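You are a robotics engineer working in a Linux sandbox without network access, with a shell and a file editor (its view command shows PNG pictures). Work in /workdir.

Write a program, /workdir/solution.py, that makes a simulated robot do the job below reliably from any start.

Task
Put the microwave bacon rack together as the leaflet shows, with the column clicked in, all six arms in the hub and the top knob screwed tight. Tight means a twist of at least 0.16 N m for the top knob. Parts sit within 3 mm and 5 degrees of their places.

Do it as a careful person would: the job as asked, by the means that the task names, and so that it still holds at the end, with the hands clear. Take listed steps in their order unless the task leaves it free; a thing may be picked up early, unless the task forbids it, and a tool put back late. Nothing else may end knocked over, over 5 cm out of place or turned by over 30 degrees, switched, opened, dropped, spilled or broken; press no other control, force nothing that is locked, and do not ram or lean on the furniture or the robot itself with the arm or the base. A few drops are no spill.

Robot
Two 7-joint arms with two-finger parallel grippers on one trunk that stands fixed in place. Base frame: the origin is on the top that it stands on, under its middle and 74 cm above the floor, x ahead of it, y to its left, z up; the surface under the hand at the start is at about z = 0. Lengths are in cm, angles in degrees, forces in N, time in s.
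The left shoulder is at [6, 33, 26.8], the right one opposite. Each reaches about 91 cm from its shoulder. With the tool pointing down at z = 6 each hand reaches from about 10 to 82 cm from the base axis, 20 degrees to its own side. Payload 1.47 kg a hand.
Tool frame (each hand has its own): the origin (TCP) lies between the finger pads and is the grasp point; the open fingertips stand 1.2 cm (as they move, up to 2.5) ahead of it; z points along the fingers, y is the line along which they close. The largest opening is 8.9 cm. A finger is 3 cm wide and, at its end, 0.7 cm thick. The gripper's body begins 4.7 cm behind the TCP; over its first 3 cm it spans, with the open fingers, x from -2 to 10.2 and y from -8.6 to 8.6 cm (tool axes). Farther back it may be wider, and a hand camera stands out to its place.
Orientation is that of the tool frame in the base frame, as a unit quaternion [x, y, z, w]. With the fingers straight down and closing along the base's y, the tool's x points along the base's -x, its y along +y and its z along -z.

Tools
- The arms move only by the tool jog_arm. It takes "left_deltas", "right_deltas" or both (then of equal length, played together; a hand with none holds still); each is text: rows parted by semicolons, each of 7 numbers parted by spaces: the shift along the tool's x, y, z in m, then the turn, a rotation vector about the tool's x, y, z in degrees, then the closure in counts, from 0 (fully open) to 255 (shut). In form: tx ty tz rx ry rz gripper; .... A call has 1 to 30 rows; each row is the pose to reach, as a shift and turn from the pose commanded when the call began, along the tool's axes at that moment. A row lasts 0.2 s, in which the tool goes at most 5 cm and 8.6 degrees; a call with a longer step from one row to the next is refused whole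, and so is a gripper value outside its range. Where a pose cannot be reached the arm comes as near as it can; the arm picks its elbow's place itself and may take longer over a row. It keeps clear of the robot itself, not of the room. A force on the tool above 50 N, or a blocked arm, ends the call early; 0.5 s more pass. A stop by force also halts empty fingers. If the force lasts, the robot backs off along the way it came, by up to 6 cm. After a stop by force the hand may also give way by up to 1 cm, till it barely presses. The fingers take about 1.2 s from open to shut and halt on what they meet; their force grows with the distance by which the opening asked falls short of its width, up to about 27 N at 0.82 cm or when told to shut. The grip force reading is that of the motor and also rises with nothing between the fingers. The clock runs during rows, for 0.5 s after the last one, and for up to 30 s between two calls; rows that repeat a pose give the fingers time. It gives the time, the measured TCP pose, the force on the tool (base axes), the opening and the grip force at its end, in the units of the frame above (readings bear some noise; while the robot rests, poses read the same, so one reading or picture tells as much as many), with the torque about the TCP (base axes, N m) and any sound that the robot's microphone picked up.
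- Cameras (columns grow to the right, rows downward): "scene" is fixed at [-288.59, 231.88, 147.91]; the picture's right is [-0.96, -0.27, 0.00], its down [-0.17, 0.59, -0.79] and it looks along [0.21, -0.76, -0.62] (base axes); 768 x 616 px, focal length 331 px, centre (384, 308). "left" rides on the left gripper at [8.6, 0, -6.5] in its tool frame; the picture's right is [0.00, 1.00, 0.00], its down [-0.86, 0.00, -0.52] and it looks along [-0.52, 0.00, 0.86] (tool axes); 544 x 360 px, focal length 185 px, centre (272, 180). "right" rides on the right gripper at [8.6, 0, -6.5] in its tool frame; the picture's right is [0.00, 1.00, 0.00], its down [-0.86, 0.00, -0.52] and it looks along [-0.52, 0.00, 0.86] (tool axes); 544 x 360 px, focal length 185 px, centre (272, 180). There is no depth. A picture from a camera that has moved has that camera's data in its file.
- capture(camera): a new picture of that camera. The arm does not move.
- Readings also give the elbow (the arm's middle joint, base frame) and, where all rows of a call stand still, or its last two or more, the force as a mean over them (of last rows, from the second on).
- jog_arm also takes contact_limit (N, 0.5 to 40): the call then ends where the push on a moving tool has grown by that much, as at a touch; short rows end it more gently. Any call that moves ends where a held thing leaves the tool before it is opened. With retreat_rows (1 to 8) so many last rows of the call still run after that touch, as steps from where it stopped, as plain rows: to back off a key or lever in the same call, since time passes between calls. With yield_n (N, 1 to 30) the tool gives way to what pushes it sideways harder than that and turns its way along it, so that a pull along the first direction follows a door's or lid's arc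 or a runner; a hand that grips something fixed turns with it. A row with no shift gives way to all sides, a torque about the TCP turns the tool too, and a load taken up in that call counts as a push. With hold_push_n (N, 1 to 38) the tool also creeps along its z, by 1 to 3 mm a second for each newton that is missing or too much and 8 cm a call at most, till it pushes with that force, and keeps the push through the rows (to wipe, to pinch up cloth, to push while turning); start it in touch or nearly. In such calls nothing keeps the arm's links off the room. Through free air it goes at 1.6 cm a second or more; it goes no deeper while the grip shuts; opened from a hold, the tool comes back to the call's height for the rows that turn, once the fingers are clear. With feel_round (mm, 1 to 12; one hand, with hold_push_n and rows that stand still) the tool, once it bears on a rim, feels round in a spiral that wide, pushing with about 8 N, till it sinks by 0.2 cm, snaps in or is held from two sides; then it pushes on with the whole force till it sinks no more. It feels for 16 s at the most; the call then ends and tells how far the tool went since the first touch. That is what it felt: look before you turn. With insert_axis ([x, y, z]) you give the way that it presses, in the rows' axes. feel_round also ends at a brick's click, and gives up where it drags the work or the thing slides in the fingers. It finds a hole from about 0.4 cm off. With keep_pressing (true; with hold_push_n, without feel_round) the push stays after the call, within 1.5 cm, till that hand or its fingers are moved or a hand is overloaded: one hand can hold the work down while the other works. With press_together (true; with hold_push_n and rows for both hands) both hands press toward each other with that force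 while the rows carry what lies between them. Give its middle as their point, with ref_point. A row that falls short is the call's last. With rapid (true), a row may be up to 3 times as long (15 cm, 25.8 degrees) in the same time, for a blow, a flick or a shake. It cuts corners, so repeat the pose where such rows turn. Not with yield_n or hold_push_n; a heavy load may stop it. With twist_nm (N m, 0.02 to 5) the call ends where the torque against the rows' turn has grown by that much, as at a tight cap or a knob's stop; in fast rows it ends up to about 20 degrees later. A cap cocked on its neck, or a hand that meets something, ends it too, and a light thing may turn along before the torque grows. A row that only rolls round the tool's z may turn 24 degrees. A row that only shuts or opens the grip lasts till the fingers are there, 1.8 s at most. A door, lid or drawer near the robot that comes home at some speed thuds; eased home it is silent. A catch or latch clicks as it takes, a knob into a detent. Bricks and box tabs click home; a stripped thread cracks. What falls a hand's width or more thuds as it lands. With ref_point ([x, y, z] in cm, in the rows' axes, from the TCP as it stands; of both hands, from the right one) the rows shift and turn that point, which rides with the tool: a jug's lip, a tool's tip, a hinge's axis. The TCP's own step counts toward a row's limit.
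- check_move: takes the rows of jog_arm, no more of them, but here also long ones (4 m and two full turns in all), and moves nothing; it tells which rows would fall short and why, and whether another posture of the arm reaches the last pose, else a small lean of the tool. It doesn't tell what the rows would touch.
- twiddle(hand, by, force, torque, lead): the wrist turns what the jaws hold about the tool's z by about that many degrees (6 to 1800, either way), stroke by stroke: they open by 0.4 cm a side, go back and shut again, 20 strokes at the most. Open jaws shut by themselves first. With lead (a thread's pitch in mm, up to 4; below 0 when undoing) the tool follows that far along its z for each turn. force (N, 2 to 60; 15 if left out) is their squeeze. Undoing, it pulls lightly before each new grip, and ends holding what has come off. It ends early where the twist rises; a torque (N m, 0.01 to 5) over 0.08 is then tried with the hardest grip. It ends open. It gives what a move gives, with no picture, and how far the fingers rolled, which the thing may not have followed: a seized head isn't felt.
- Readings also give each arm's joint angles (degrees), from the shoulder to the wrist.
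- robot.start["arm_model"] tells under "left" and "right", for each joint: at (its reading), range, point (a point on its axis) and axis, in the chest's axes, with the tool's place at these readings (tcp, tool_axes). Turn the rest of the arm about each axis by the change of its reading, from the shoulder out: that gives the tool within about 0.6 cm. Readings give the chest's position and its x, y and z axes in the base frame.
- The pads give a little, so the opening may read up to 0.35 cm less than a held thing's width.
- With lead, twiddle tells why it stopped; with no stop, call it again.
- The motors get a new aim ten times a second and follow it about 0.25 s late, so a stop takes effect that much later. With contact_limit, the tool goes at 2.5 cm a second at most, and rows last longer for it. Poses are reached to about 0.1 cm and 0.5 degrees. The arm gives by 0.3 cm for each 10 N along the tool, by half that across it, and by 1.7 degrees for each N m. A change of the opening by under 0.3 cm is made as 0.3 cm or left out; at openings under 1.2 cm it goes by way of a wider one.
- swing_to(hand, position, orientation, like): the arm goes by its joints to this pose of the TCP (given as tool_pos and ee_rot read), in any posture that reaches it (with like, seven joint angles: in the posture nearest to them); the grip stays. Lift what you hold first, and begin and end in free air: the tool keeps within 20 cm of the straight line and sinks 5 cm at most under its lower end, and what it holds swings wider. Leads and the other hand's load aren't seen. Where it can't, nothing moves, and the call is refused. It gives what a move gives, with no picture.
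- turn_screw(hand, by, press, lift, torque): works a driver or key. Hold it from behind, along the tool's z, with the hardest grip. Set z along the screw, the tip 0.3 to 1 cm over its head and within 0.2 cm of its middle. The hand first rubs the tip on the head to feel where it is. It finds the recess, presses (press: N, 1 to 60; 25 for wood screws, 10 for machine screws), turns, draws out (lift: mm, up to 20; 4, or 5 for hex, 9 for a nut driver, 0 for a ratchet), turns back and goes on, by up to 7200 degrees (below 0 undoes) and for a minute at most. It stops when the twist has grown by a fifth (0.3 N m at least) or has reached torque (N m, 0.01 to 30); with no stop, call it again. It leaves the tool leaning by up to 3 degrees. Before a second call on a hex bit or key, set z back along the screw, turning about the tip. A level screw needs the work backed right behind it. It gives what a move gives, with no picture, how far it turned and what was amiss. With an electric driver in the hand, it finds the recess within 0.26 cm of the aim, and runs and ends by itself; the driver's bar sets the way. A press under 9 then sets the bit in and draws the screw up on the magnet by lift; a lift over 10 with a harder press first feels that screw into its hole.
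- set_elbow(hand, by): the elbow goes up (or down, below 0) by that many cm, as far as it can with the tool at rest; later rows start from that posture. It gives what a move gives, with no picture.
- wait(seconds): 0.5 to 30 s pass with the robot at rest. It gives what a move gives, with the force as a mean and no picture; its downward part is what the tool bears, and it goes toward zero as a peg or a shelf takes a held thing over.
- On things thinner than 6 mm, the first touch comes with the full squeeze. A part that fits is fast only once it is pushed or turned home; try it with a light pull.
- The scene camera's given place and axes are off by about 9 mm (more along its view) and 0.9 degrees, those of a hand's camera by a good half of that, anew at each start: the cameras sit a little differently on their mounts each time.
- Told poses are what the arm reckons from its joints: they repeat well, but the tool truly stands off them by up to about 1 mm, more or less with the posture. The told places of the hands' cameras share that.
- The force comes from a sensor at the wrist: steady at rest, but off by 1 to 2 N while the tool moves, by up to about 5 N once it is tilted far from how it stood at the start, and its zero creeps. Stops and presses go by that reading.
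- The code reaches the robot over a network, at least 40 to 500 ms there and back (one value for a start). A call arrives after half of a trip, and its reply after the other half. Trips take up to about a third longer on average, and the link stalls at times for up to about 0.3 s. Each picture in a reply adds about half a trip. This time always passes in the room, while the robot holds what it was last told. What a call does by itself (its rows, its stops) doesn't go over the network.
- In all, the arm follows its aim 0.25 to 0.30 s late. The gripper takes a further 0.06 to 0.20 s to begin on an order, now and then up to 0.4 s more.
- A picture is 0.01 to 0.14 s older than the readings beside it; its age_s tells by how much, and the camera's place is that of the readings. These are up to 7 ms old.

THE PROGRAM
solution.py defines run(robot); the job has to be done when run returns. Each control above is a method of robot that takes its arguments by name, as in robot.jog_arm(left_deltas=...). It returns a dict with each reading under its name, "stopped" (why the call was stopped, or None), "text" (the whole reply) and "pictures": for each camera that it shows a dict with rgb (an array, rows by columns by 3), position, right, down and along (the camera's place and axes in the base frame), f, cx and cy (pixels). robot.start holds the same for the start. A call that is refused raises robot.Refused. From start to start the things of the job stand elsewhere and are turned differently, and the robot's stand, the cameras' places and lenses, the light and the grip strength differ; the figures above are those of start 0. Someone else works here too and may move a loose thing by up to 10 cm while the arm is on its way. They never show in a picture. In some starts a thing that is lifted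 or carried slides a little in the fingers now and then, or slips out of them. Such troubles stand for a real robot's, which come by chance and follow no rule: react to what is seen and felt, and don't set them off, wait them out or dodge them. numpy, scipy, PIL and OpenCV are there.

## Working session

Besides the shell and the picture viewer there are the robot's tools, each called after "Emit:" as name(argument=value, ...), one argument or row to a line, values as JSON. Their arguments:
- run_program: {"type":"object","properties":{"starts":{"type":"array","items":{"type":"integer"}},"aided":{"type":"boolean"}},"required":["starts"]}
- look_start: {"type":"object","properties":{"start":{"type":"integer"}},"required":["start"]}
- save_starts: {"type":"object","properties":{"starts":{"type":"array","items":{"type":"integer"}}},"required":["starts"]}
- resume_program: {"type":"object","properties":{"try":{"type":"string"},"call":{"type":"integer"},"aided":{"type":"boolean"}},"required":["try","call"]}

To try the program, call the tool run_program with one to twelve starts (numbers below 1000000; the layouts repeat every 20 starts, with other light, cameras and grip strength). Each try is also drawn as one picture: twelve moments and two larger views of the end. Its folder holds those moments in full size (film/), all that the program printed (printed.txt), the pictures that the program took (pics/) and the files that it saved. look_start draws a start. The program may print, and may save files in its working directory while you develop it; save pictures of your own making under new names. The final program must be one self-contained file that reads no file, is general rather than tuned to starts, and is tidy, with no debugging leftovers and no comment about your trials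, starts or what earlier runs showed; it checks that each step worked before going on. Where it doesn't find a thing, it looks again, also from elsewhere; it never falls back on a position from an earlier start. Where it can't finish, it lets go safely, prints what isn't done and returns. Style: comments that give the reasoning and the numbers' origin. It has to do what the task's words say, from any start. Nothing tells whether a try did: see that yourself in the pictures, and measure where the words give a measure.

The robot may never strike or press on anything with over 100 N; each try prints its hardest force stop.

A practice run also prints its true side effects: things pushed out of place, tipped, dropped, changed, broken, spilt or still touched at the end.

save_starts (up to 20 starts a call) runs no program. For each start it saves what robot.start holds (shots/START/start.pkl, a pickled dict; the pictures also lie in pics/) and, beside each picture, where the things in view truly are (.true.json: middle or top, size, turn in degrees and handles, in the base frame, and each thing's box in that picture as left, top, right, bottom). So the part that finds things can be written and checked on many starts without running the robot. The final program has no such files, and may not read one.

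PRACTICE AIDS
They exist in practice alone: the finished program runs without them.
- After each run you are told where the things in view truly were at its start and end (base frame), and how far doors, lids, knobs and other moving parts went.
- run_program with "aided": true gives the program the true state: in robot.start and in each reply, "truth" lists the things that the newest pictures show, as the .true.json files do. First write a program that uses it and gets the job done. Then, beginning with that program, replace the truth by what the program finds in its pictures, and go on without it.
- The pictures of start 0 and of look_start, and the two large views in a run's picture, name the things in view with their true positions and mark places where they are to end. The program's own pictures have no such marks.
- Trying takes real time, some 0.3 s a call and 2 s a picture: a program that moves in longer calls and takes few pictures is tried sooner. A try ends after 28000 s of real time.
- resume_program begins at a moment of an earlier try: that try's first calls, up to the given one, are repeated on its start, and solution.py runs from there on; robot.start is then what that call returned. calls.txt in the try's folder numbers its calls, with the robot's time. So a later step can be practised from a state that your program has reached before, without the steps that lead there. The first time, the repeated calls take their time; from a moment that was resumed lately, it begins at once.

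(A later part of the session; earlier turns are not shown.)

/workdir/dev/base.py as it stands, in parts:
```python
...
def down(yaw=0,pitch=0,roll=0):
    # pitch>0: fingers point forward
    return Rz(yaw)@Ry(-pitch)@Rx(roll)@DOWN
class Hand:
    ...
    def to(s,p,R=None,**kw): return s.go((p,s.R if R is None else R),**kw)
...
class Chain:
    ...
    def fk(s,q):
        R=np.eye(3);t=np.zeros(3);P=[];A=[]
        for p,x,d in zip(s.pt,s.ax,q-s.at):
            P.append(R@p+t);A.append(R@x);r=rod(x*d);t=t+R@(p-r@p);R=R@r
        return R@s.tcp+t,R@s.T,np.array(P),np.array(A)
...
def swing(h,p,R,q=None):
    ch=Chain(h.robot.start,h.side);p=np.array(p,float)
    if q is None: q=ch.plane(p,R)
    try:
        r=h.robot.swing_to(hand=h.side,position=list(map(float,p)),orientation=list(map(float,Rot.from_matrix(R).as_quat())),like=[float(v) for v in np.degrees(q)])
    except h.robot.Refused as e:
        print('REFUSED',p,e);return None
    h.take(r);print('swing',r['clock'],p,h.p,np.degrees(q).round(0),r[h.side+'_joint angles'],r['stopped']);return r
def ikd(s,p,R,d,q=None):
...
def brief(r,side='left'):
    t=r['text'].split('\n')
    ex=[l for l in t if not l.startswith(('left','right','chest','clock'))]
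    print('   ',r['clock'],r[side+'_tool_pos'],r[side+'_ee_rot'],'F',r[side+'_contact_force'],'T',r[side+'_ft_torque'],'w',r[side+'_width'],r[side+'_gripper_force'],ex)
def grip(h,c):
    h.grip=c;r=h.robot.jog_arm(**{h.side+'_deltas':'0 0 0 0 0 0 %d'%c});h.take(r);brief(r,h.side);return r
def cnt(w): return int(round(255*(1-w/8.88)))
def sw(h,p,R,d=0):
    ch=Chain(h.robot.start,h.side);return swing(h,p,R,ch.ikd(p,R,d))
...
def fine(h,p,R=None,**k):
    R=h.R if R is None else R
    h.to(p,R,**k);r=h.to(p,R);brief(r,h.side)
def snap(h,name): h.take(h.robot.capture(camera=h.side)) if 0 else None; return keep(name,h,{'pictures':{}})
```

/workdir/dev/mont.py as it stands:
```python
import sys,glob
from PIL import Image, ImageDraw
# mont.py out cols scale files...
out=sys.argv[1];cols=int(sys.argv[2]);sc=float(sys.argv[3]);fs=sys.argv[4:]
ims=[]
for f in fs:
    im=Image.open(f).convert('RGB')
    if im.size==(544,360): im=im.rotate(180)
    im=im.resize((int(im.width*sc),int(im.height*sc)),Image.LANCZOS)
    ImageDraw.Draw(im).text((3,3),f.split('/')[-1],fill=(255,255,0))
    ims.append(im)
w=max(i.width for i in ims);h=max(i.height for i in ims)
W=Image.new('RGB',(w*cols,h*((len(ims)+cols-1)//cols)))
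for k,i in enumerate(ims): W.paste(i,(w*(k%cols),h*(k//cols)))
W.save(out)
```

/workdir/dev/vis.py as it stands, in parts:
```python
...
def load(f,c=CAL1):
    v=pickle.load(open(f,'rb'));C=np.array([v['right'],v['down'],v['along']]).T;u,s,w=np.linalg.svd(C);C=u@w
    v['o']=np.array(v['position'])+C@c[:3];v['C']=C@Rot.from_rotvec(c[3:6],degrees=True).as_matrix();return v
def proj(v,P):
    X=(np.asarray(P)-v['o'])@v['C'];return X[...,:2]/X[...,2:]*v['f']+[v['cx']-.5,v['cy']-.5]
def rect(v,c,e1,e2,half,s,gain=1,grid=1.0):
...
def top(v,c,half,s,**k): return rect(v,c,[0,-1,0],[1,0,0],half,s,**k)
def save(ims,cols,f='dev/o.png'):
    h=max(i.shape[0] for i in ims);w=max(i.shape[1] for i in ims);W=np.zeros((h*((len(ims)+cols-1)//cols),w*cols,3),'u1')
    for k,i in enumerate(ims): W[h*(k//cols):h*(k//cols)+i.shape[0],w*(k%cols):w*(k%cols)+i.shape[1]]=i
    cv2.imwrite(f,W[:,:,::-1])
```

View /workdir/dev/o.png

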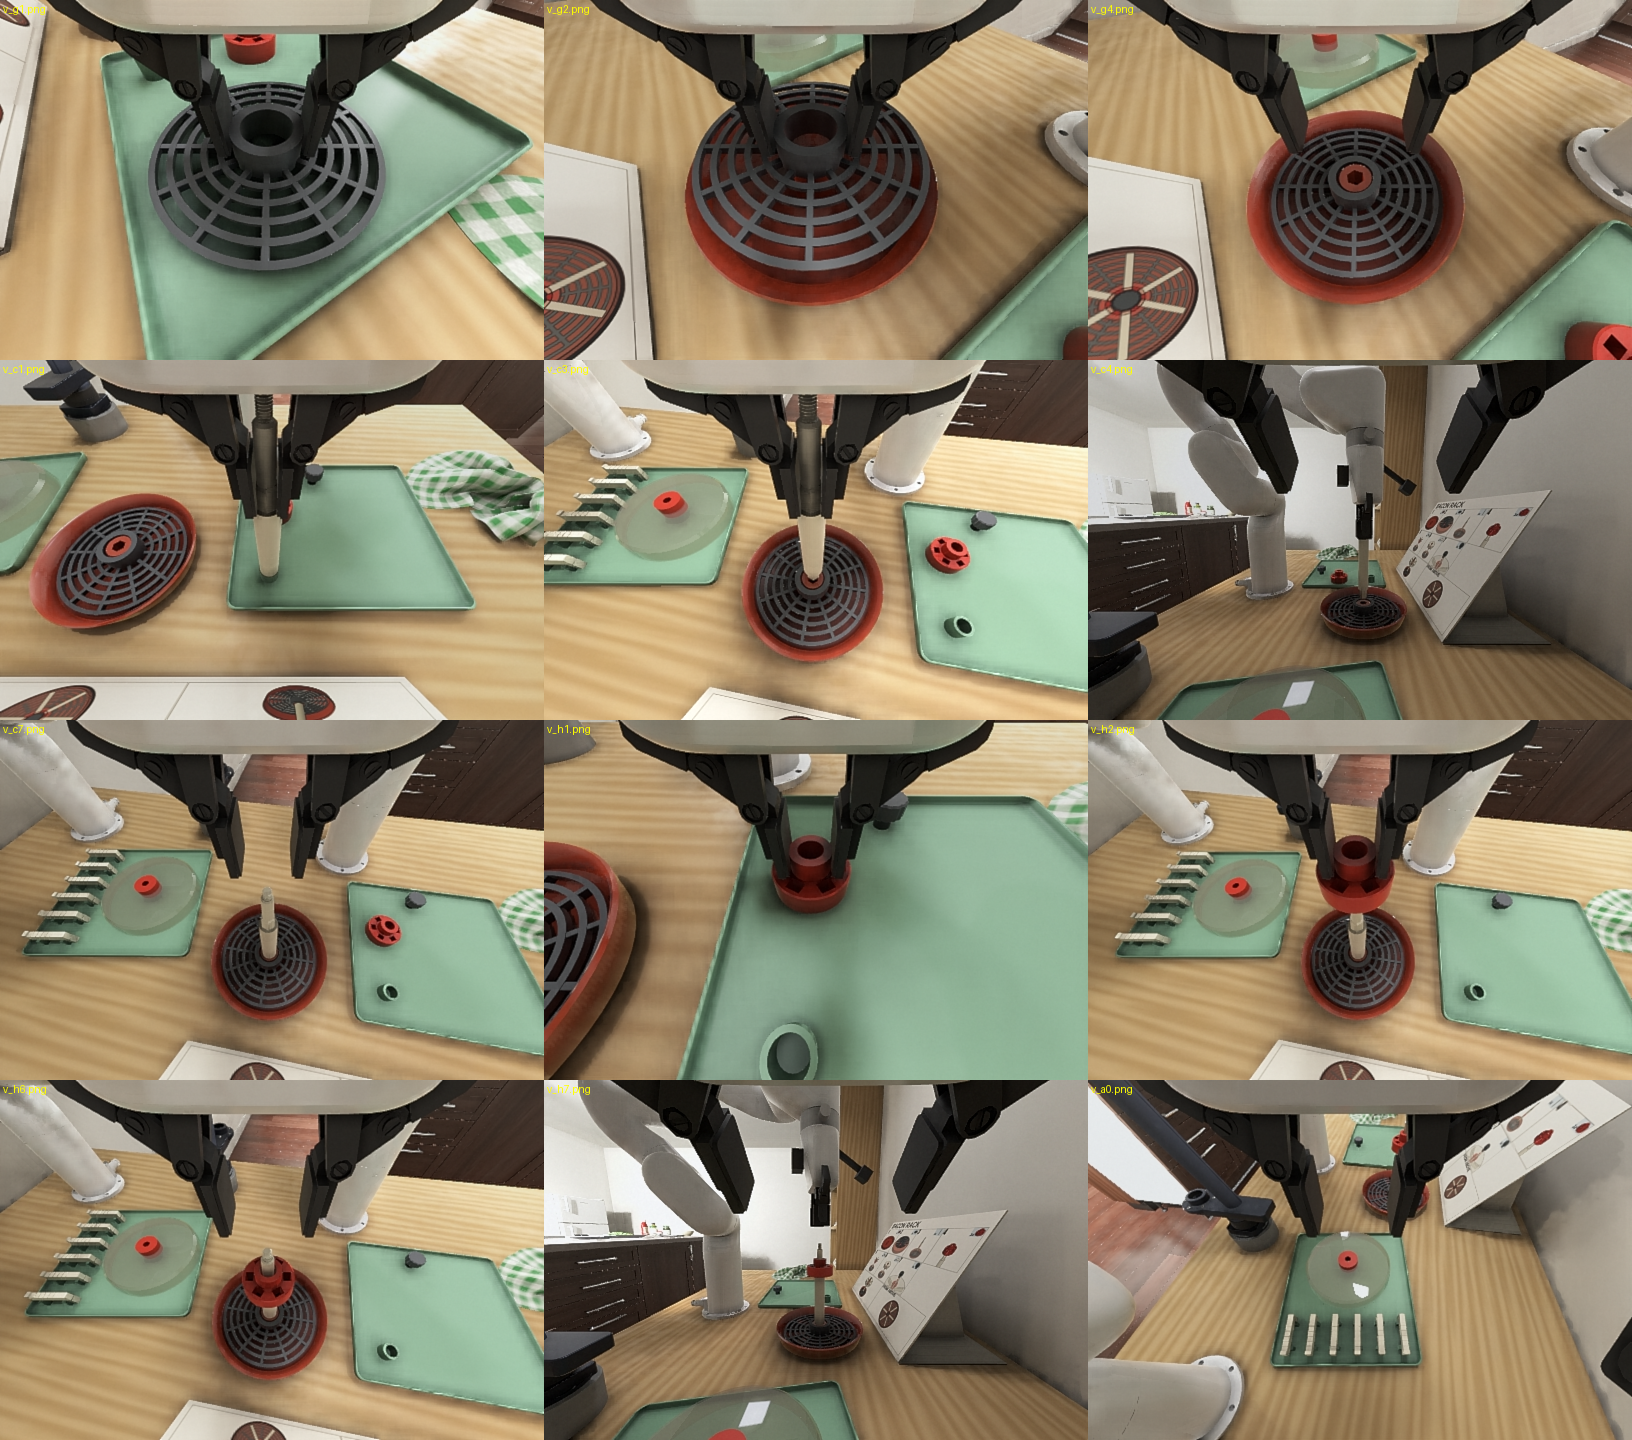

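```bash
cd /workdir; cat > dev/e7.py <<'E'
def run(robot):
    L=Hand(robot,'left');R=Hand(robot,'right');L.grip=cnt(4.5)
    sw(R,[30,-30,55],down(-40,40),0)
    grip(L,0)
    sw(L,[38,-18.3,14],down(189));L.to([37.5,-18.3,6],down(189,15));snap(L,'a1')
    L.to([36.2,-18.3,5.5],down(189,0));snap(L,'a2')
    L.to([29,-19.8,10],down(189,0));snap(L,'a3')
    L.to([29,-19.8,10],down(99,0));snap(L,'a4')
    L.to([27,-12,12],down(99,-10));snap(L,'a5')
    L.to([29,-19.8,12],down(189,0))
    L.to([29,-19.8,10],down(270,0));snap(L,'a6');print(L.r['left_joint angles'],L.r['left_elbow'])
    L.to([29,-19.8,10],down(279,0));snap(L,'a7');print(L.r['left_joint angles'],L.r['left_elbow'])
    grip(L,cnt(2.6))
    fine(L,[28.65,-18.85,5.2]);snap(L,'a8');print(L.r['left_joint angles'],L.r['left_elbow'])
    grip(L,255);snap(L,'a9')
    brief(L.to([28.65,-18.85,12]));snap(L,'b0')
    L.to([30,-10,26])
    sw(L,[33,0,26],down(180))
    sw(R,[36,-24,30],down(0,0),2)
    sw(R,[33,-12,28],down(90,55),2)
    L.to([33,-3,26]);snap(R,'b1');snap(L,'b2')
E
cat dev/base.py dev/e7.py > solution.py; tail -1 runs/007_start1/calls.txt
```

```text
70 92.5 s capture
```

Emit:
resume_program(
  try="007_start1",
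  call=70,
)

```text
start 1: the program ran to its end; ended at 136 s after 33 calls; force stops 0; side effects: bacon arm2 is still touched; picture: runs/008_start1/film.png
truly, at the start (base frame, cm): drip dish middle [33.2, 19.9, 1.5], turned -81.0 degrees; round grate middle [31.1, 53.7, 1.7], turned -90.0 degrees; rack hub middle [25.5, 39.7, 2.2], turned -90.0 degrees; rack arm middle [36.7, -18.5, 2.1], turned -81.0 degrees; rack arm middle [32.8, -19.2, 2.1], turned -81.0 degrees; rack arm middle [28.8, -19.8, 2.1], turned -81.0 degrees; splatter shield middle [24.5, -6.0, 2.5], turned -81.0 degrees; rack column middle [36.0, 39.0, 10.4], turned -90.0 degrees; bacon rack leaflet middle [56.4, 31.5, 13.3], turned -90.0 degrees; second bacon rack tray middle [25.3, -10.6, 1.0], turned -81.0 degrees
truly, at the end (base frame, cm): drip dish middle [33.2, 19.9, 1.5], turned -81.0 degrees; round grate middle [33.3, 19.8, 2.0], turned -90.0 degrees; rack hub middle [33.2, 19.9, 15.8], turned -86.0 degrees; rack arm middle [36.7, -18.5, 2.1], turned -81.0 degrees; rack arm middle [32.8, -19.2, 2.1], turned -81.0 degrees; rack arm middle [32.0, -3.0, 22.9], turned -180.0 degrees; rack arm middle [24.9, -20.4, 2.1], turned -81.0 degrees; rack arm middle [20.9, -21.1, 2.1], turned -81.0 degrees; rack arm middle [17.0, -21.7, 2.1], turned -81.0 degrees; splatter shield middle [24.5, -6.0, 2.5], turned -81.0 degrees; rack column middle [33.2, 19.9, 10.8], turned -81.0 degrees; top knob middle [18.3, 46.5, 1.8], turned -90.0 degrees; second bacon rack tray middle [25.3, -10.6, 1.0], turned -81.0 degrees; bacon rack leaflet middle [56.4, 31.5, 13.3], turned -90.0 degrees
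swing 95.9 [ 30. -30.  55.] [ 28.65 -31.97  53.95] [  49.  -46.    2.  111.  -41.  109. -106.] [41.0, -47.1, 3.9, 112.3, -39.0, 110.3, -91.2] stopped (right hand): the arm was blocked; the commanded pose is now the measured one
    97.5 [28.49, -17.03, 30.03] [0.76, -0.65, 0.001, 0.0] F [0.1, -0.1, -0.1] T [0.02, 0.02, 0.0] w 8.88 0.0 ['the right forearm leant on something, up to 15 N', 'stops so far: 1']
swing 99.9 [ 38.  -18.3  14. ] [ 38.   -18.29  13.95] [58. 31.  0. 90. -0. 60. 67.] [57.6, 30.8, 0.5, 89.6, 0.0, 59.8, 67.1] None
[71.3, 28.3, -5.5, 100.8, 3.1, 51.0, 154.6] [12.38, 15.6, 50.09]
[72.6, 28.3, -7.0, 100.7, 4.0, 51.2, 162.7] [12.11, 15.51, 50.08]
    117.5 [28.92, -19.82, 10.01] [0.651, 0.759, 0.001, 0.001] F [0.1, -0.1, 0.0] T [0.02, 0.01, 0.02] w 2.6 0.1 ['the right forearm leant on something, up to 10 N', 'stops so far: 1']
    119.7 [28.69, -18.91, 5.22] [0.651, 0.759, 0.001, 0.001] F [0.2, -0.1, -0.1] T [0.01, 0.02, 0.01] w 2.6 0.1 ['the right forearm leant on something, up to 11 N', 'stops so far: 1']
[74.0, 31.5, -8.4, 104.7, 6.1, 44.2, 161.1] [12.2, 14.22, 49.1]
    121.2 [28.69, -18.91, 5.21] [0.651, 0.759, 0.001, 0.001] F [0.2, -0.1, -0.1] T [0.0, 0.03, 0.01] w 1.0 28.1 ['the right forearm leant on something, up to 9 N', 'stops so far: 1']
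    122.5 [28.68, -18.8, 12.09] [0.651, 0.759, 0.001, 0.001] F [0.2, -0.2, -0.1] T [0.02, 0.03, 0.01] w 1.0 28.0 ['the right forearm leant on something, up to 17 N', 'stops so far: 1']
swing 127.0 [33.  0. 26.] [3.298e+01 2.000e-02 2.594e+01] [ 51.  -9.  -0. 122.   0.  68.  51.] [53.8, -9.4, -2.8, 121.9, -0.7, 67.4, 51.5] None
swing 129.3 [ 36. -24.  30.] [ 36.02 -24.03  30.  ] [   9.  -33.    6.  135.    3.   78. -167.] [11.4, -32.8, 4.2, 134.9, 2.1, 77.8, -165.3] None
swing 134.6 [ 33. -12.  28.] [ 32.98 -12.04  27.96] [ -4. -39.   8. 155.  63.  75.  68.] [-3.8, -38.8, 8.0, 155.2, 63.7, 75.0, 67.6] None
```

```bash
cd /workdir; cd runs/008_start1; python3 ../../dev/mont.py ../../dev/o2.png 3 1 v_a{1,3,5,7,8}.png v_b{0,1,2}.png; cd ../..; python3 - <<'E'
import sys;sys.path.insert(0,'dev')
from vis import *
r='runs/008_start1/';z=np.zeros(6)
e=np.array([np.cos(np.radians(-81)),np.sin(np.radians(-81)),0]);n=np.array([-e[1],e[0],0])
ims=[rect(load(r+'b1.pkl',z),[32.5,-3,23],[1,0,0],[0,0,1],(4.5,2.5),85,gain=1.6),rect(load(r+'a1.pkl'),np.array([36.7,-18.5,2])+.5*n,e,[0,0,1],(4.5,2.5),85,gain=1.2)]
save(ims,2)
a=cv2.imread('dev/o.png');b=cv2.imread('dev/o2.png');W=np.zeros((a.shape[0]+b.shape[0],b.shape[1],3),'u1');W[:b.shape[0]]=b;W[b.shape[0]:,:a.shape[1]]=a;cv2.imwrite('dev/o.png',W)
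E
```

```text
(no output)
```

View /workdir/dev/o.png

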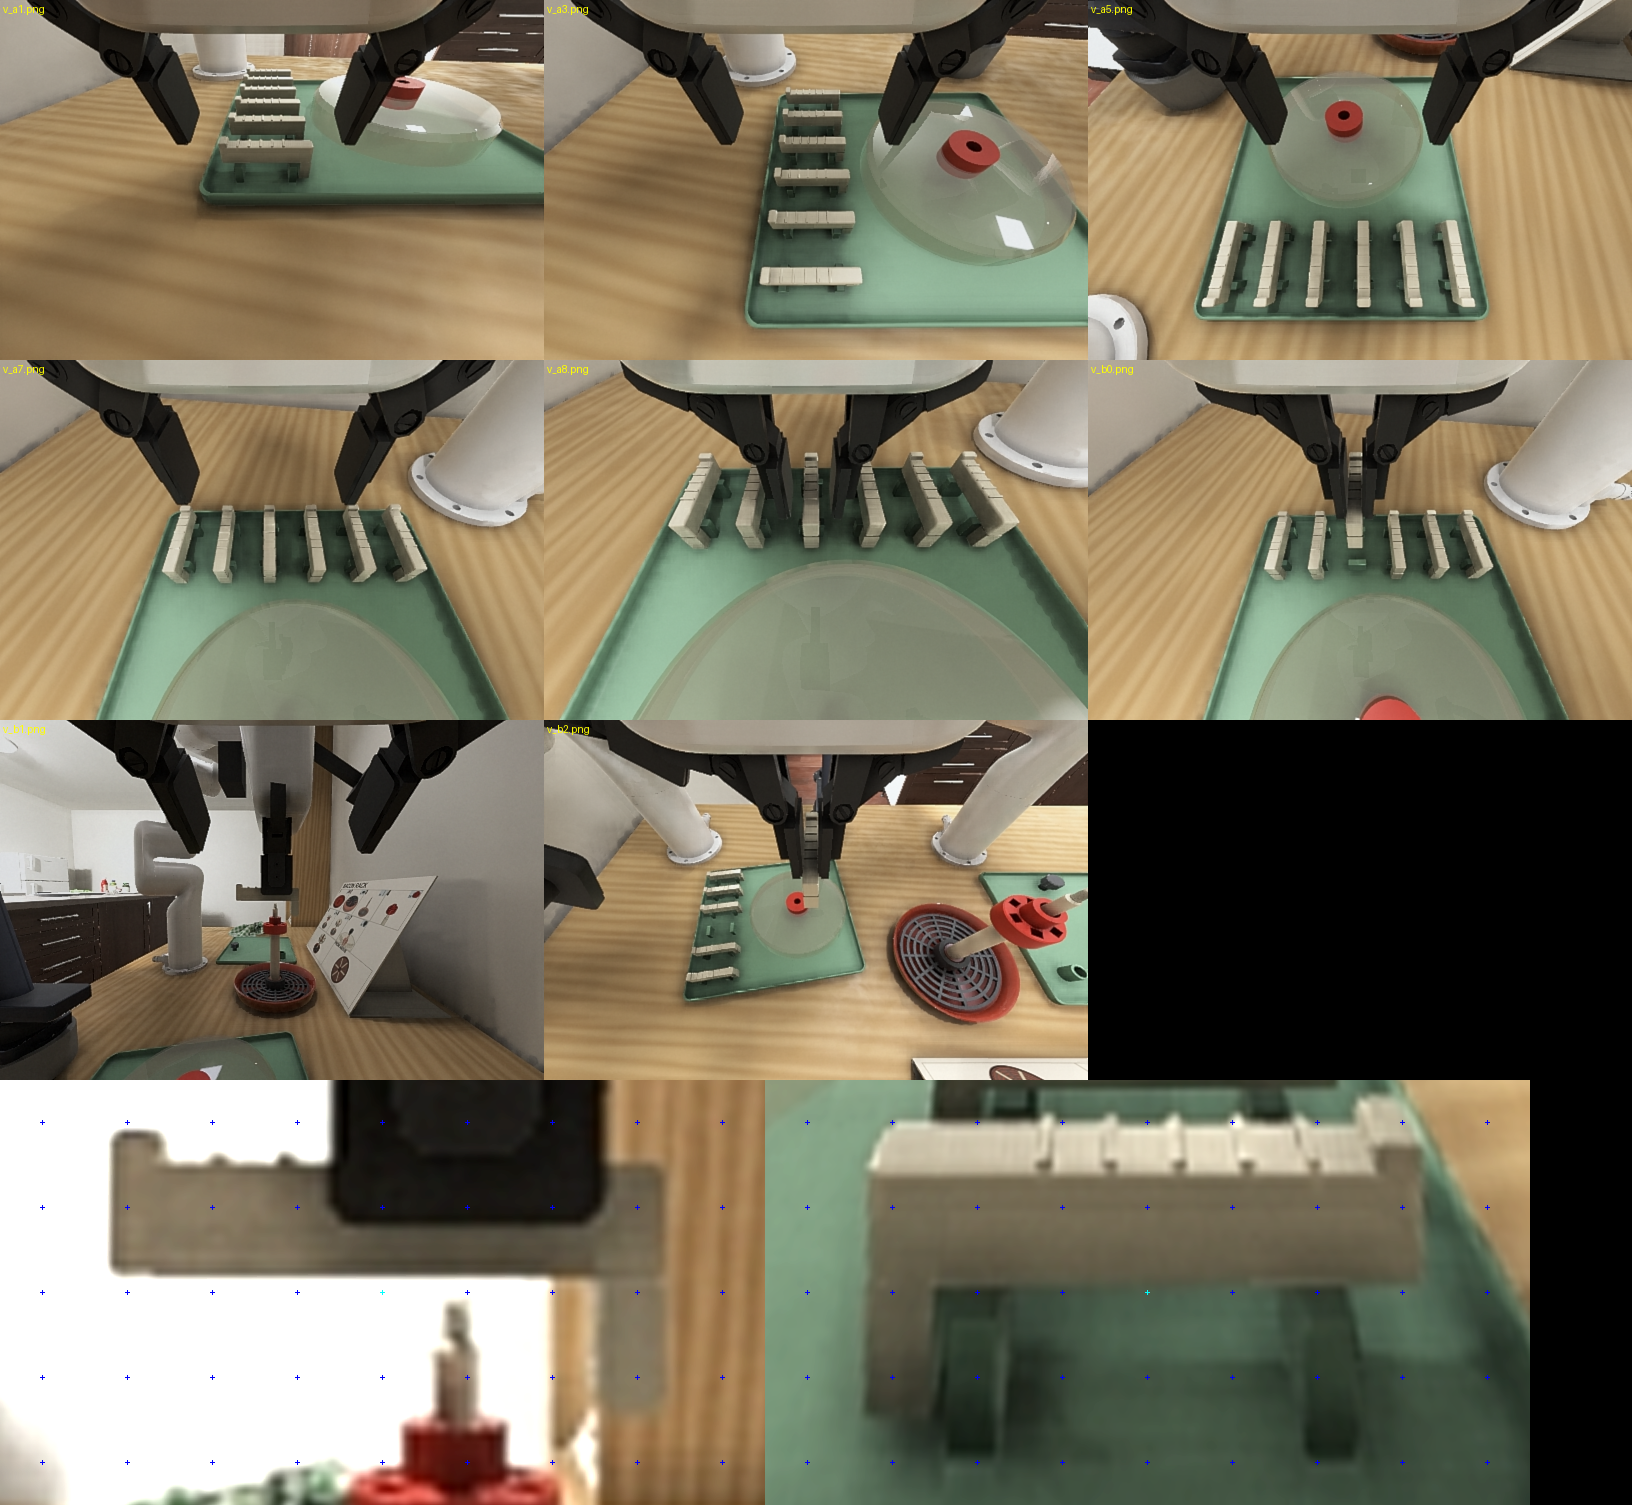

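```bash
cd /workdir; cat >> dev/vis.py <<'E'
from scipy.optimize import least_squares
def Rz(a): return Rot.from_euler('z',a,degrees=True).as_matrix()
def prep(v,s=.6):
    v['im']=cv2.GaussianBlur(v['rgb'].astype('f4'),(0,0),s);return v
def seek(v,P,T,reach):
    u=proj(v,P);t=proj(v,P+.01*T)-u;t/=np.linalg.norm(t,axis=1)[:,None];n=np.c_[t[:,1],-t[:,0]]
    s=np.arange(-reach-1,reach+1.01,.5)
    pr=0
    for k in(-.7,0,.7):
        q=(u[:,None]+n[:,None]*s[None,:,None]+t[:,None]*k).astype('f4');pr=pr+cv2.remap(v['im'],q[...,0],q[...,1],cv2.INTER_CUBIC)/3
    g=np.linalg.norm(pr[:,2:]-pr[:,:-2],axis=2);s=s[1:-1]
    pk=(g[:,1:-1]>=g[:,2:])&(g[:,1:-1]>g[:,:-2]);sc=pk*g[:,1:-1]*np.exp(-.5*(s[1:-1]/reach)**2);j=sc.argmax(1)+1;i=np.arange(len(u))
    a,b,c=g[i,j-1],g[i,j],g[i,j+1];d=s[j]+.25*(a-c)/np.minimum(a-2*b+c,-1e-6)
    ok=(sc.max(1)>0)&(u>3).all(1)&(u<[540,356]).all(1)
    return u+n*(d*ok)[:,None],n,ok*np.clip((b-3)/12,0,1)
def circ(r,z,n=60,c=(0,0)):
    a=np.arange(n)*2*np.pi/n;return np.c_[c[0]+r*np.cos(a),c[1]+r*np.sin(a),0*a+z],np.c_[-np.sin(a),np.cos(a),0*a]
def poly(pts,z,n=5,trim=.2):
    P=[];T=[]
    for a,b in zip(pts,np.roll(pts,-1,0)):
        for s in np.linspace(trim,1-trim,n): P.append([*(a+(b-a)*s),z]);T.append([*((b-a)/np.linalg.norm(b-a)),0])
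    return np.array(P),np.array(T)
def cat(l): return np.vstack([a for a,b in l]),np.vstack([b for a,b in l])
def mfit(views,model,x,reaches=(3,2,1.5,1.2,1.2),draw=None):
    # model(x,v)->P,T
    x=np.array(x,float)
    for R in reaches:
        M=[seek(v,*model(x,v),R) for v in views]
        def res(y): return np.concatenate([((proj(v,model(y,v)[0])-m[0])*m[1]).sum(1)*m[2] for v,m in zip(views,M)])
        x=least_squares(res,x,loss='cauchy',f_scale=max(.25,R/5),x_scale=.1).x
    r=res(x);w=np.concatenate([m[2] for m in M]);return x,np.median(np.abs(r[w>.5])).round(2),((np.abs(r)<.5)&(w>.3)).mean().round(2)
def over(v,P,half=60,s=5):
    u=proj(v,P);c=np.round((u.max(0)+u.min(0))/2).astype(int);half=int(np.ptp(u,axis=0).max()/2+8);s=400/(2*half)
    M=np.array([[s,0,200-s*c[0]],[0,s,200-s*c[1]]]);im=cv2.warpAffine(v['rgb'],M,(400,400),flags=cv2.INTER_CUBIC)
    for p in u@M[:,:2].T+M[:,2]: cv2.circle(im,(int(p[0]*8),int(p[1]*8)),8,(0,255,255),-1,cv2.LINE_AA,3)
    return im[::-1,::-1]
E
cat > dev/geo.py <<'E'
import sys;sys.path.insert(0,'dev')
from vis import *
L=lambda r,ns:[prep(load(f'runs/{r}_start1/{n}.pkl')) for n in ns]
D=L('004',['y12','y13','y14','y15','y16'])+L('003',['d0','d1','d2'])
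def hexa(af,yaw): a=np.radians(yaw+30+60*np.arange(6));return np.c_[np.cos(a),np.sin(a)]*af/np.sqrt(3)
print('hex',mfit(D,lambda x,v:poly(hexa(x[3],x[4]*10)+x[:2],x[2]),[33.2,19.9,3,1.44,-8.1]))
print('boss',mfit(D,lambda x,v:circ(x[3],x[2],60,x[:2]),[33.2,19.9,3,1.45]))
print('rim',mfit(D,lambda x,v:circ(x[3],x[2],120,x[:2]),[33.2,19.9,3,9.5]))
G=L('004',['y17','y18','y19','y20'])+L('006',['g0'])
print('gbore',mfit(G,lambda x,v:circ(x[3],x[2],60,x[:2]),[31.1,53.7,2.85,1.65]))
print('gcol',mfit(G,lambda x,v:circ(x[3],x[2],60,x[:2]),[31.1,53.7,2.85,2.35]))
H=L('004',['y18','y19','y20','y13','y14','y15'])+L('007',['h0'])
def pockets(x,v):
    return cat([poly((np.array([[-1,-1],[1,-1],[1,1],[-1,1]])*[x[4]/2,x[5]/2]+[x[3],0])@Rz(x[6]*10+60*k)[:2,:2].T+x[:2],x[2],4) for k in range(6)])
print('pock',mfit(H,pockets,[25.5,39.7,2.45,2.05,.85,1.05,-9]))
print('hbore',mfit(H,lambda x,v:circ(x[3],x[2],60,x[:2]),[25.5,39.7,3.95,.87]))
print('hcol',mfit(H,lambda x,v:circ(x[3],x[2],60,x[:2]),[25.5,39.7,3.95,1.4]))
print('hdisc',mfit(H,lambda x,v:circ(x[3],x[2],60,x[:2]),[25.5,39.7,2.45,2.75]))
for r,n in [('007','h6'),('008','b2')]:
    V=L(r,[n]);print(n,mfit(V,lambda x,v:pockets(np.r_[x[:2],16.0,2.05,.86,1.06,x[2]],v),[33.2,19.9,-8.3]))
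S=L('008',['a2','a3','a4','a5','b0','b2'])
print('sbore',mfit(S,lambda x,v:circ(x[3],x[2],60,x[:2]),[24.5,-6,4.65,.68]))
print('sboss',mfit(S,lambda x,v:circ(x[3],x[2],60,x[:2]),[24.5,-6,4.65,2.0]))
save([top(G[0],[31.1,53.7,1.05],8.5,45,gain=1.3),top(G[4],[31.1,53.7,1.05],8.5,45,gain=1.3)],2)
E
python3 dev/geo.py
```

```text
hex (array([33.157, 19.9  ,  2.986,  1.436, -8.064]), np.float64(0.17), np.float64(0.87))
boss (array([33.156, 19.887,  3.008,  1.46 ]), np.float64(0.3), np.float64(0.66))
rim (array([33.159, 19.887,  2.958,  9.363]), np.float64(0.24), np.float64(0.68))
gbore (array([31.063, 53.77 ,  2.87 ,  1.653]), np.float64(0.17), np.float64(0.99))
gcol (array([31.057, 53.761,  2.872,  2.361]), np.float64(0.2), np.float64(0.87))
pock (array([25.441, 39.756,  2.376,  1.995,  0.812,  1.008, -8.994]), np.float64(0.22), np.float64(0.39))
hbore (array([25.41 , 39.732,  3.854,  0.831]), np.float64(0.19), np.float64(0.51))
hcol (array([25.422, 39.74 ,  3.844,  1.406]), np.float64(0.2), np.float64(0.48))
hdisc (array([25.449, 39.758,  2.26 ,  2.787]), np.float64(0.17), np.float64(0.41))
h6 (array([33.115, 19.91 , -8.081]), np.float64(0.29), np.float64(0.52))
b2 (array([33.18 , 19.947, -8.625]), np.float64(0.37), np.float64(0.53))
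sbore (array([24.515, -5.957,  4.604,  0.605]), np.float64(0.12), np.float64(0.72))
sboss (array([24.529, -5.986,  4.609,  2.044]), np.float64(0.16), np.float64(0.72))
```

View /workdir/dev/o.png

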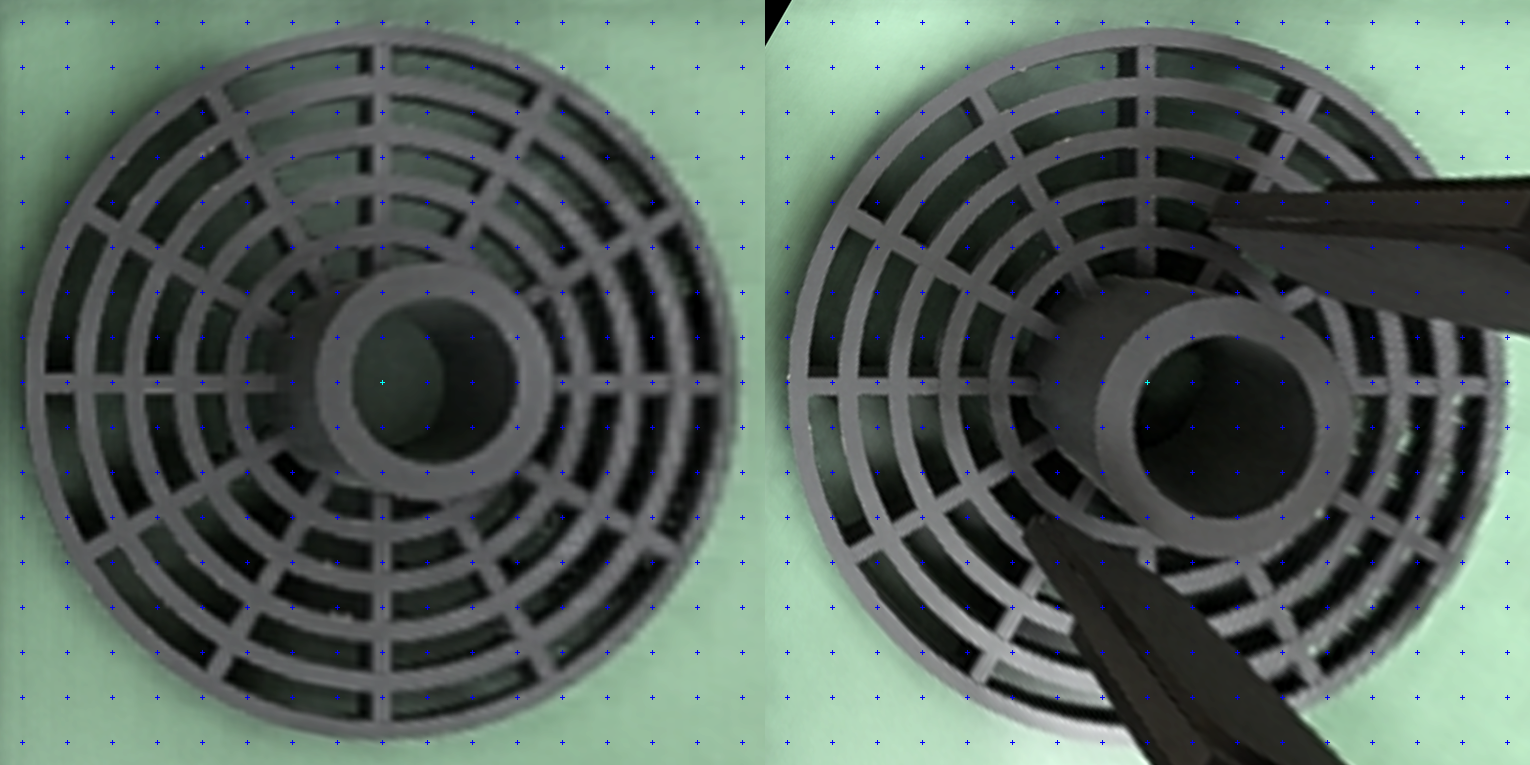

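```bash
cd /workdir; cat > dev/e8.py <<'E'
def view(h,name):
    snap(h,name);return prep(load(name+'.pkl'))
def pockets(x,v):
    return cat([poly((np.array([[-1,-1],[1,-1],[1,1],[-1,1]])*[.42,.52]+[2.0,0])@Rz(x[2]*10+60*k)[:2,:2].T+x[:2],x[3] if len(x)>3 else 16.0,4) for k in range(6)]+[circ(1.4,17.5,30,x[:2]),circ(.83,17.5,20,x[:2])])
def swq(h,q):
    ch=Chain(h.robot.start,h.side);q=np.radians(q);p,R,P,A=ch.fk(q);print(P[3],P[4]);return swing(h,p,R,q)
def best(h,p,R):
    ch=Chain(h.robot.start,h.side)
    for d in [0,4,-4,8,-8,12,-12,16,-16]:
        q=ch.ikd(p,R,d)
        if q is not None and (np.minimum(q-ch.lim[:,0],ch.lim[:,1]-q)>.15).all(): return swing(h,np.array(p,float),R,q)
def hubtruth(r): return [(t['centre'],t['yaw'],t['tilt']) for t in r['truth'] if t['name'] in('rack hub','rack column')]
def run(robot):
    L=Hand(robot,'left');R=Hand(robot,'right');L.grip=cnt(4.5)
    swq(R,[12,-10,0,110,0,60,-90]);swq(R,[0,-25,0,70,0,60,-90]);swq(R,[-15,-50,0,70,0,90,-90])
    for i in range(3):
        robot.wait(seconds=15);r=robot.capture(camera='left');print(r['clock'],hubtruth(r))
    hub=np.array([33.15,19.9,-8.3])
    e=np.array([np.cos(np.radians(-81)),np.sin(np.radians(-81)),0])
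    grip(L,cnt(2.4))
    for k,c in enumerate([[36.7,-18.5],[32.8,-19.2],[28.8,-19.8],[24.9,-20.4],[20.9,-21.1],[17,-21.7]]):
        g=np.r_[c,4.85]-1.4*e
        best(L,[g[0],g[1]+4,28],down(279));L.to([g[0],g[1],9]);snap(L,'p%d'%k)
        fine(L,g);grip(L,255);L.to([g[0],g[1],9]);L.to([g[0],g[1]+4,28]);snap(L,'q%d'%k)
        def at(z):
            a=hub[2]*10+60*k;return np.r_[hub[:2],z]+Rz(a)@[3.5,0,0],down(a)
        best(L,*at(28));fine(L,*at(21.5));v=view(L,'r%d'%k);hub,m,n=mfit([v],pockets,hub);print('hub',hub,m,n)
        fine(L,*at(21));r=L.to(*at(18.2),contact_limit=3,step=.15,hold=0);brief(r)
        snap(L,'s%d'%k);grip(L,cnt(2.4));L.to(*at(28));r=robot.capture(camera='left');print(hubtruth(r),[(t['centre'],t['yaw'],t['tilt']) for t in r['truth'] if t['name']=='rack arm' and t['centre'][2]>5])
E
cat dev/base.py dev/vis.py dev/e8.py | sed 's/print(.STOP.,r\[.stopped.\]); //; s/if not l.startswith((.left.,/if not l.startswith(("stopped in", "left",/' > solution.py; tail -8 runs/007_start1/calls.txt
```

```text
63 85.1 s jog_arm
64 87.1 s jog_arm
65 88.3 s jog_arm
66 88.3 s capture
67 88.4 s capture
68 90.2 s swing_to
69 92.5 s swing_to
70 92.5 s capture
```

Emit:
resume_program(
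  try="007_start1",
  call=68,
  aided=true,
)

```text
start 1: the program crashed; ended at 114 s after 5 calls; force stops 0; side effects: none; picture: runs/009_start1/film.png
truly, at the start (base frame, cm): drip dish middle [33.2, 19.9, 1.5], turned -81.0 degrees; round grate middle [31.1, 53.7, 1.7], turned -90.0 degrees; rack hub middle [25.5, 39.7, 2.2], turned -90.0 degrees; rack arm middle [36.7, -18.5, 2.1], turned -81.0 degrees; rack arm middle [32.8, -19.2, 2.1], turned -81.0 degrees; rack arm middle [28.8, -19.8, 2.1], turned -81.0 degrees; splatter shield middle [24.5, -6.0, 2.5], turned -81.0 degrees; rack column middle [36.0, 39.0, 10.4], turned -90.0 degrees; bacon rack leaflet middle [56.4, 31.5, 13.3], turned -90.0 degrees; second bacon rack tray middle [25.3, -10.6, 1.0], turned -81.0 degrees
truly, at the end (base frame, cm): drip dish middle [33.2, 19.9, 1.5], turned -81.0 degrees; round grate middle [33.3, 19.8, 2.0], turned -90.0 degrees; rack hub middle [33.2, 19.9, 15.8], turned -81.0 degrees; rack arm middle [36.7, -18.5, 2.1], turned -81.0 degrees; rack arm middle [32.8, -19.2, 2.1], turned -81.0 degrees; rack arm middle [28.8, -19.8, 2.1], turned -81.0 degrees; rack arm middle [24.9, -20.4, 2.1], turned -81.0 degrees; rack arm middle [20.9, -21.1, 2.1], turned -81.0 degrees; rack arm middle [17.0, -21.7, 2.1], turned -81.0 degrees; splatter shield middle [24.5, -6.0, 2.5], turned -81.0 degrees; rack column middle [33.2, 19.9, 10.8], turned -81.0 degrees; top knob middle [18.3, 46.5, 1.8], turned -90.0 degrees; bacon rack leaflet middle [56.4, 31.5, 13.3], turned -90.0 degrees; first bacon rack tray middle [27.5, 48.5, 1.3], turned -90.0 degrees; second bacon rack tray middle [25.3, -10.6, 1.0], turned -81.0 degrees
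[  6.098 -32.974  56.581] [ 40.414 -25.683  58.267]
swing 93.8 [ 55.657 -22.441  37.676] [ 55.64 -22.4   37.71] [ 12. -10.   0. 110.   0.  60. -90.] [7.6, -10.0, 4.0, 109.9, 0.9, 60.1, -90.6] None
[ -1.608 -32.991  55.588] [ 17.134 -32.991  85.292]
swing 96.2 [ 42.939 -32.988  86.247] [ 42.98 -32.99  86.22] [  0. -25.   0.  70.   0.  60. -90.] [1.3, -24.8, -0.6, 69.7, -0.7, 60.2, -89.6] None
[-12.406 -28.053  49.668] [ -8.124 -29.2    84.509]
swing 98.4 [ 16.788 -35.873  83.212] [ 16.96 -35.88  83.17] [-15. -50.   0.  70.   0.  90. -90.] [-15.5, -50.0, -0.1, 70.3, 0.5, 89.7, -90.3] None
Traceback (most recent call last):
  File "solution.py", line 203, in run
    robot.wait(seconds=15);r=robot.capture(camera='left');print(r['clock'],hubtruth(r))
                                                                ~^^^^^^^^^
KeyError: 'clock'
```

```bash
cd /workdir; sed -i "s/print(r\['clock'\],hubtruth(r))/print(list(r),hubtruth(r))/" dev/e8.py; sed -i 's/print(.STOP.,r\[.stopped.\]); //; s/if not l.startswith((.left.,/if not l.startswith(("stopped in", "left",/' dev/base.py; cat dev/base.py dev/vis.py dev/e8.py > solution.py
```

```text
(no output)
```

Emit:
resume_program(
  try="007_start1",
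  call=68,
  aided=true,
)

```text
start 1: the program ran to its end; ended at 317 s after 130 calls; force stops 0; side effects: none; picture: runs/010_start1/film.png
truly, at the start (base frame, cm): drip dish middle [33.2, 19.9, 1.5], turned -81.0 degrees; round grate middle [31.1, 53.7, 1.7], turned -90.0 degrees; rack hub middle [25.5, 39.7, 2.2], turned -90.0 degrees; rack arm middle [36.7, -18.5, 2.1], turned -81.0 degrees; rack arm middle [32.8, -19.2, 2.1], turned -81.0 degrees; rack arm middle [28.8, -19.8, 2.1], turned -81.0 degrees; splatter shield middle [24.5, -6.0, 2.5], turned -81.0 degrees; rack column middle [36.0, 39.0, 10.4], turned -90.0 degrees; bacon rack leaflet middle [56.4, 31.5, 13.3], turned -90.0 degrees; second bacon rack tray middle [25.3, -10.6, 1.0], turned -81.0 degrees
truly, at the end (base frame, cm): drip dish middle [33.2, 19.9, 1.5], turned -81.0 degrees; round grate middle [33.3, 19.8, 2.0], turned -90.0 degrees; rack hub middle [33.2, 19.9, 15.8], turned -87.0 degrees; rack arm middle [33.5, 14.9, 16.0], turned -87.0 degrees; rack arm middle [37.6, 17.6, 16.0], turned -27.0 degrees; rack arm middle [37.3, 22.6, 16.0], turned 33.0 degrees; rack arm middle [33.0, 24.8, 16.0], turned 93.0 degrees; rack arm middle [28.8, 22.1, 16.0], turned 153.0 degrees; rack arm middle [17.0, -21.7, 2.1], turned -81.0 degrees; splatter shield middle [24.5, -6.0, 2.5], turned -81.0 degrees; rack column middle [33.2, 19.9, 10.8], turned -81.0 degrees; top knob middle [18.3, 46.5, 1.8], turned -90.0 degrees; bacon rack leaflet middle [56.4, 31.5, 13.3], turned -90.0 degrees; second bacon rack tray middle [25.3, -10.6, 1.0], turned -81.0 degrees; first bacon rack tray middle [27.5, 48.5, 1.3], turned -90.0 degrees
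, 24.8, 16.0], 95.0, 3)]
swing 268.6 [ 20.681 -15.717  28.   ] [ 20.66 -15.74  28.01] [-53. -11. 121. 101.  10.  74. 165.] [-47.6, -12.7, 115.0, 101.0, 11.8, 73.8, 163.6] None
    272.5 [20.56, -19.77, 4.88] [0.649, 0.761, 0.001, 0.001] F [0.3, -0.4, 0.0] T [0.04, 0.02, 0.01] w 2.4 0.0 []
    273.9 [20.67, -19.73, 4.88] [0.649, 0.761, 0.001, 0.001] F [0.2, -0.3, 0.2] T [0.05, 0.0, 0.01] w 1.0 27.9 []
swing 281.1 [30.063 21.451 28.   ] [30.09 21.47 27.95] [ 26. -43.   0. 144.   0.  79.  -0.] [24.8, -42.8, 0.6, 144.3, 0.3, 78.4, -0.7] None
    283.2 [30.02, 21.45, 21.52] [0.974, -0.228, -0.002, 0.002] F [0.4, -0.1, 0.0] T [0.01, 0.04, 0.01] w 1.0 28.2 []
hub [33.193 19.946 -8.546] 0.24 0.46
    285.4 [30.05, 21.47, 21.02] [0.976, -0.22, 0.001, -0.001] F [0.4, -0.4, 0.2] T [0.03, 0.03, 0.01] w 1.0 28.0 []
    289.4 [30.06, 21.38, 18.85] [0.976, -0.22, 0.001, -0.001] F [0.1, -0.2, 1.1] T [0.0, 0.01, 0.01] w 1.0 27.9 []
    290.4 [30.05, 21.38, 18.84] [0.976, -0.22, 0.001, -0.001] F [0.3, -0.2, 0.3] T [0.01, 0.01, 0.0] w 2.4 0.2 []
[([33.2, 19.9, 15.8], -85.0, 0), ([33.2, 19.9, 10.8], -81.0, 0)] [([33.6, 15.0, 16.0], -85.0, 3), ([37.7, 17.7, 16.0], -25.0, 3), ([37.3, 22.7, 16.0], 34.0, 3), ([32.8, 24.8, 16.0], 95.0, 3), ([28.8, 22.0, 16.0], 155.0, 3)]
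swing 295.8 [ 16.781 -16.317  28.   ] [ 16.82 -16.27  28.  ] [-33. -19. 101. 102.  19.  76. 162.] [-31.5, -21.7, 97.9, 101.6, 22.0, 76.2, 160.3] None
    298.9 [16.7, -18.74, 16.5] [0.648, 0.762, 0.001, 0.0] F [0.2, -0.2, 0.1] T [0.02, 0.0, 0.01] w 2.4 0.1 []
    300.3 [16.7, -18.74, 16.5] [0.648, 0.762, 0.001, 0.0] F [0.4, -0.2, 0.2] T [0.01, 0.04, 0.01] w 0.0 22.5 []
swing 305.2 [30.31  17.961 28.   ] [30.29 17.98 28.01] [ 32. -39.   0. 142.   0.  77.  66.] [29.8, -38.7, 1.4, 141.9, 1.0, 76.6, 65.1] None
    307.4 [30.27, 17.96, 21.5] [0.955, 0.296, 0.002, 0.002] F [0.5, -0.2, 0.2] T [0.02, 0.06, 0.01] w 0.0 22.8 []
hub [33.205 19.911 -8.57 ] 0.23 0.52
    309.5 [30.34, 17.97, 21.04] [0.955, 0.296, -0.003, 0.002] F [0.4, -0.1, 0.0] T [0.0, 0.04, 0.01] w 0.0 22.2 []
    314.0 [30.31, 17.88, 18.46] [0.955, 0.297, 0.001, 0.001] F [0.6, -0.1, 0.9] T [0.02, 0.08, 0.02] w 0.0 22.2 []
    315.5 [30.34, 17.83, 18.51] [0.956, 0.292, 0.002, 0.001] F [0.9, -1.3, 2.0] T [0.04, 0.02, -0.01] w 2.36 0.1 []
[([33.2, 19.9, 15.8], -87.0, 0), ([33.2, 19.9, 10.8], -81.0, 0)] [([33.5, 14.9, 16.0], -87.0, 3), ([37.6, 17.6, 16.0], -27.0, 3), ([37.3, 22.6, 16.0], 33.0, 3), ([33.0, 24.8, 16.0], 93.0, 3), ([28.8, 22.1, 16.0], 153.0, 3)]
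```

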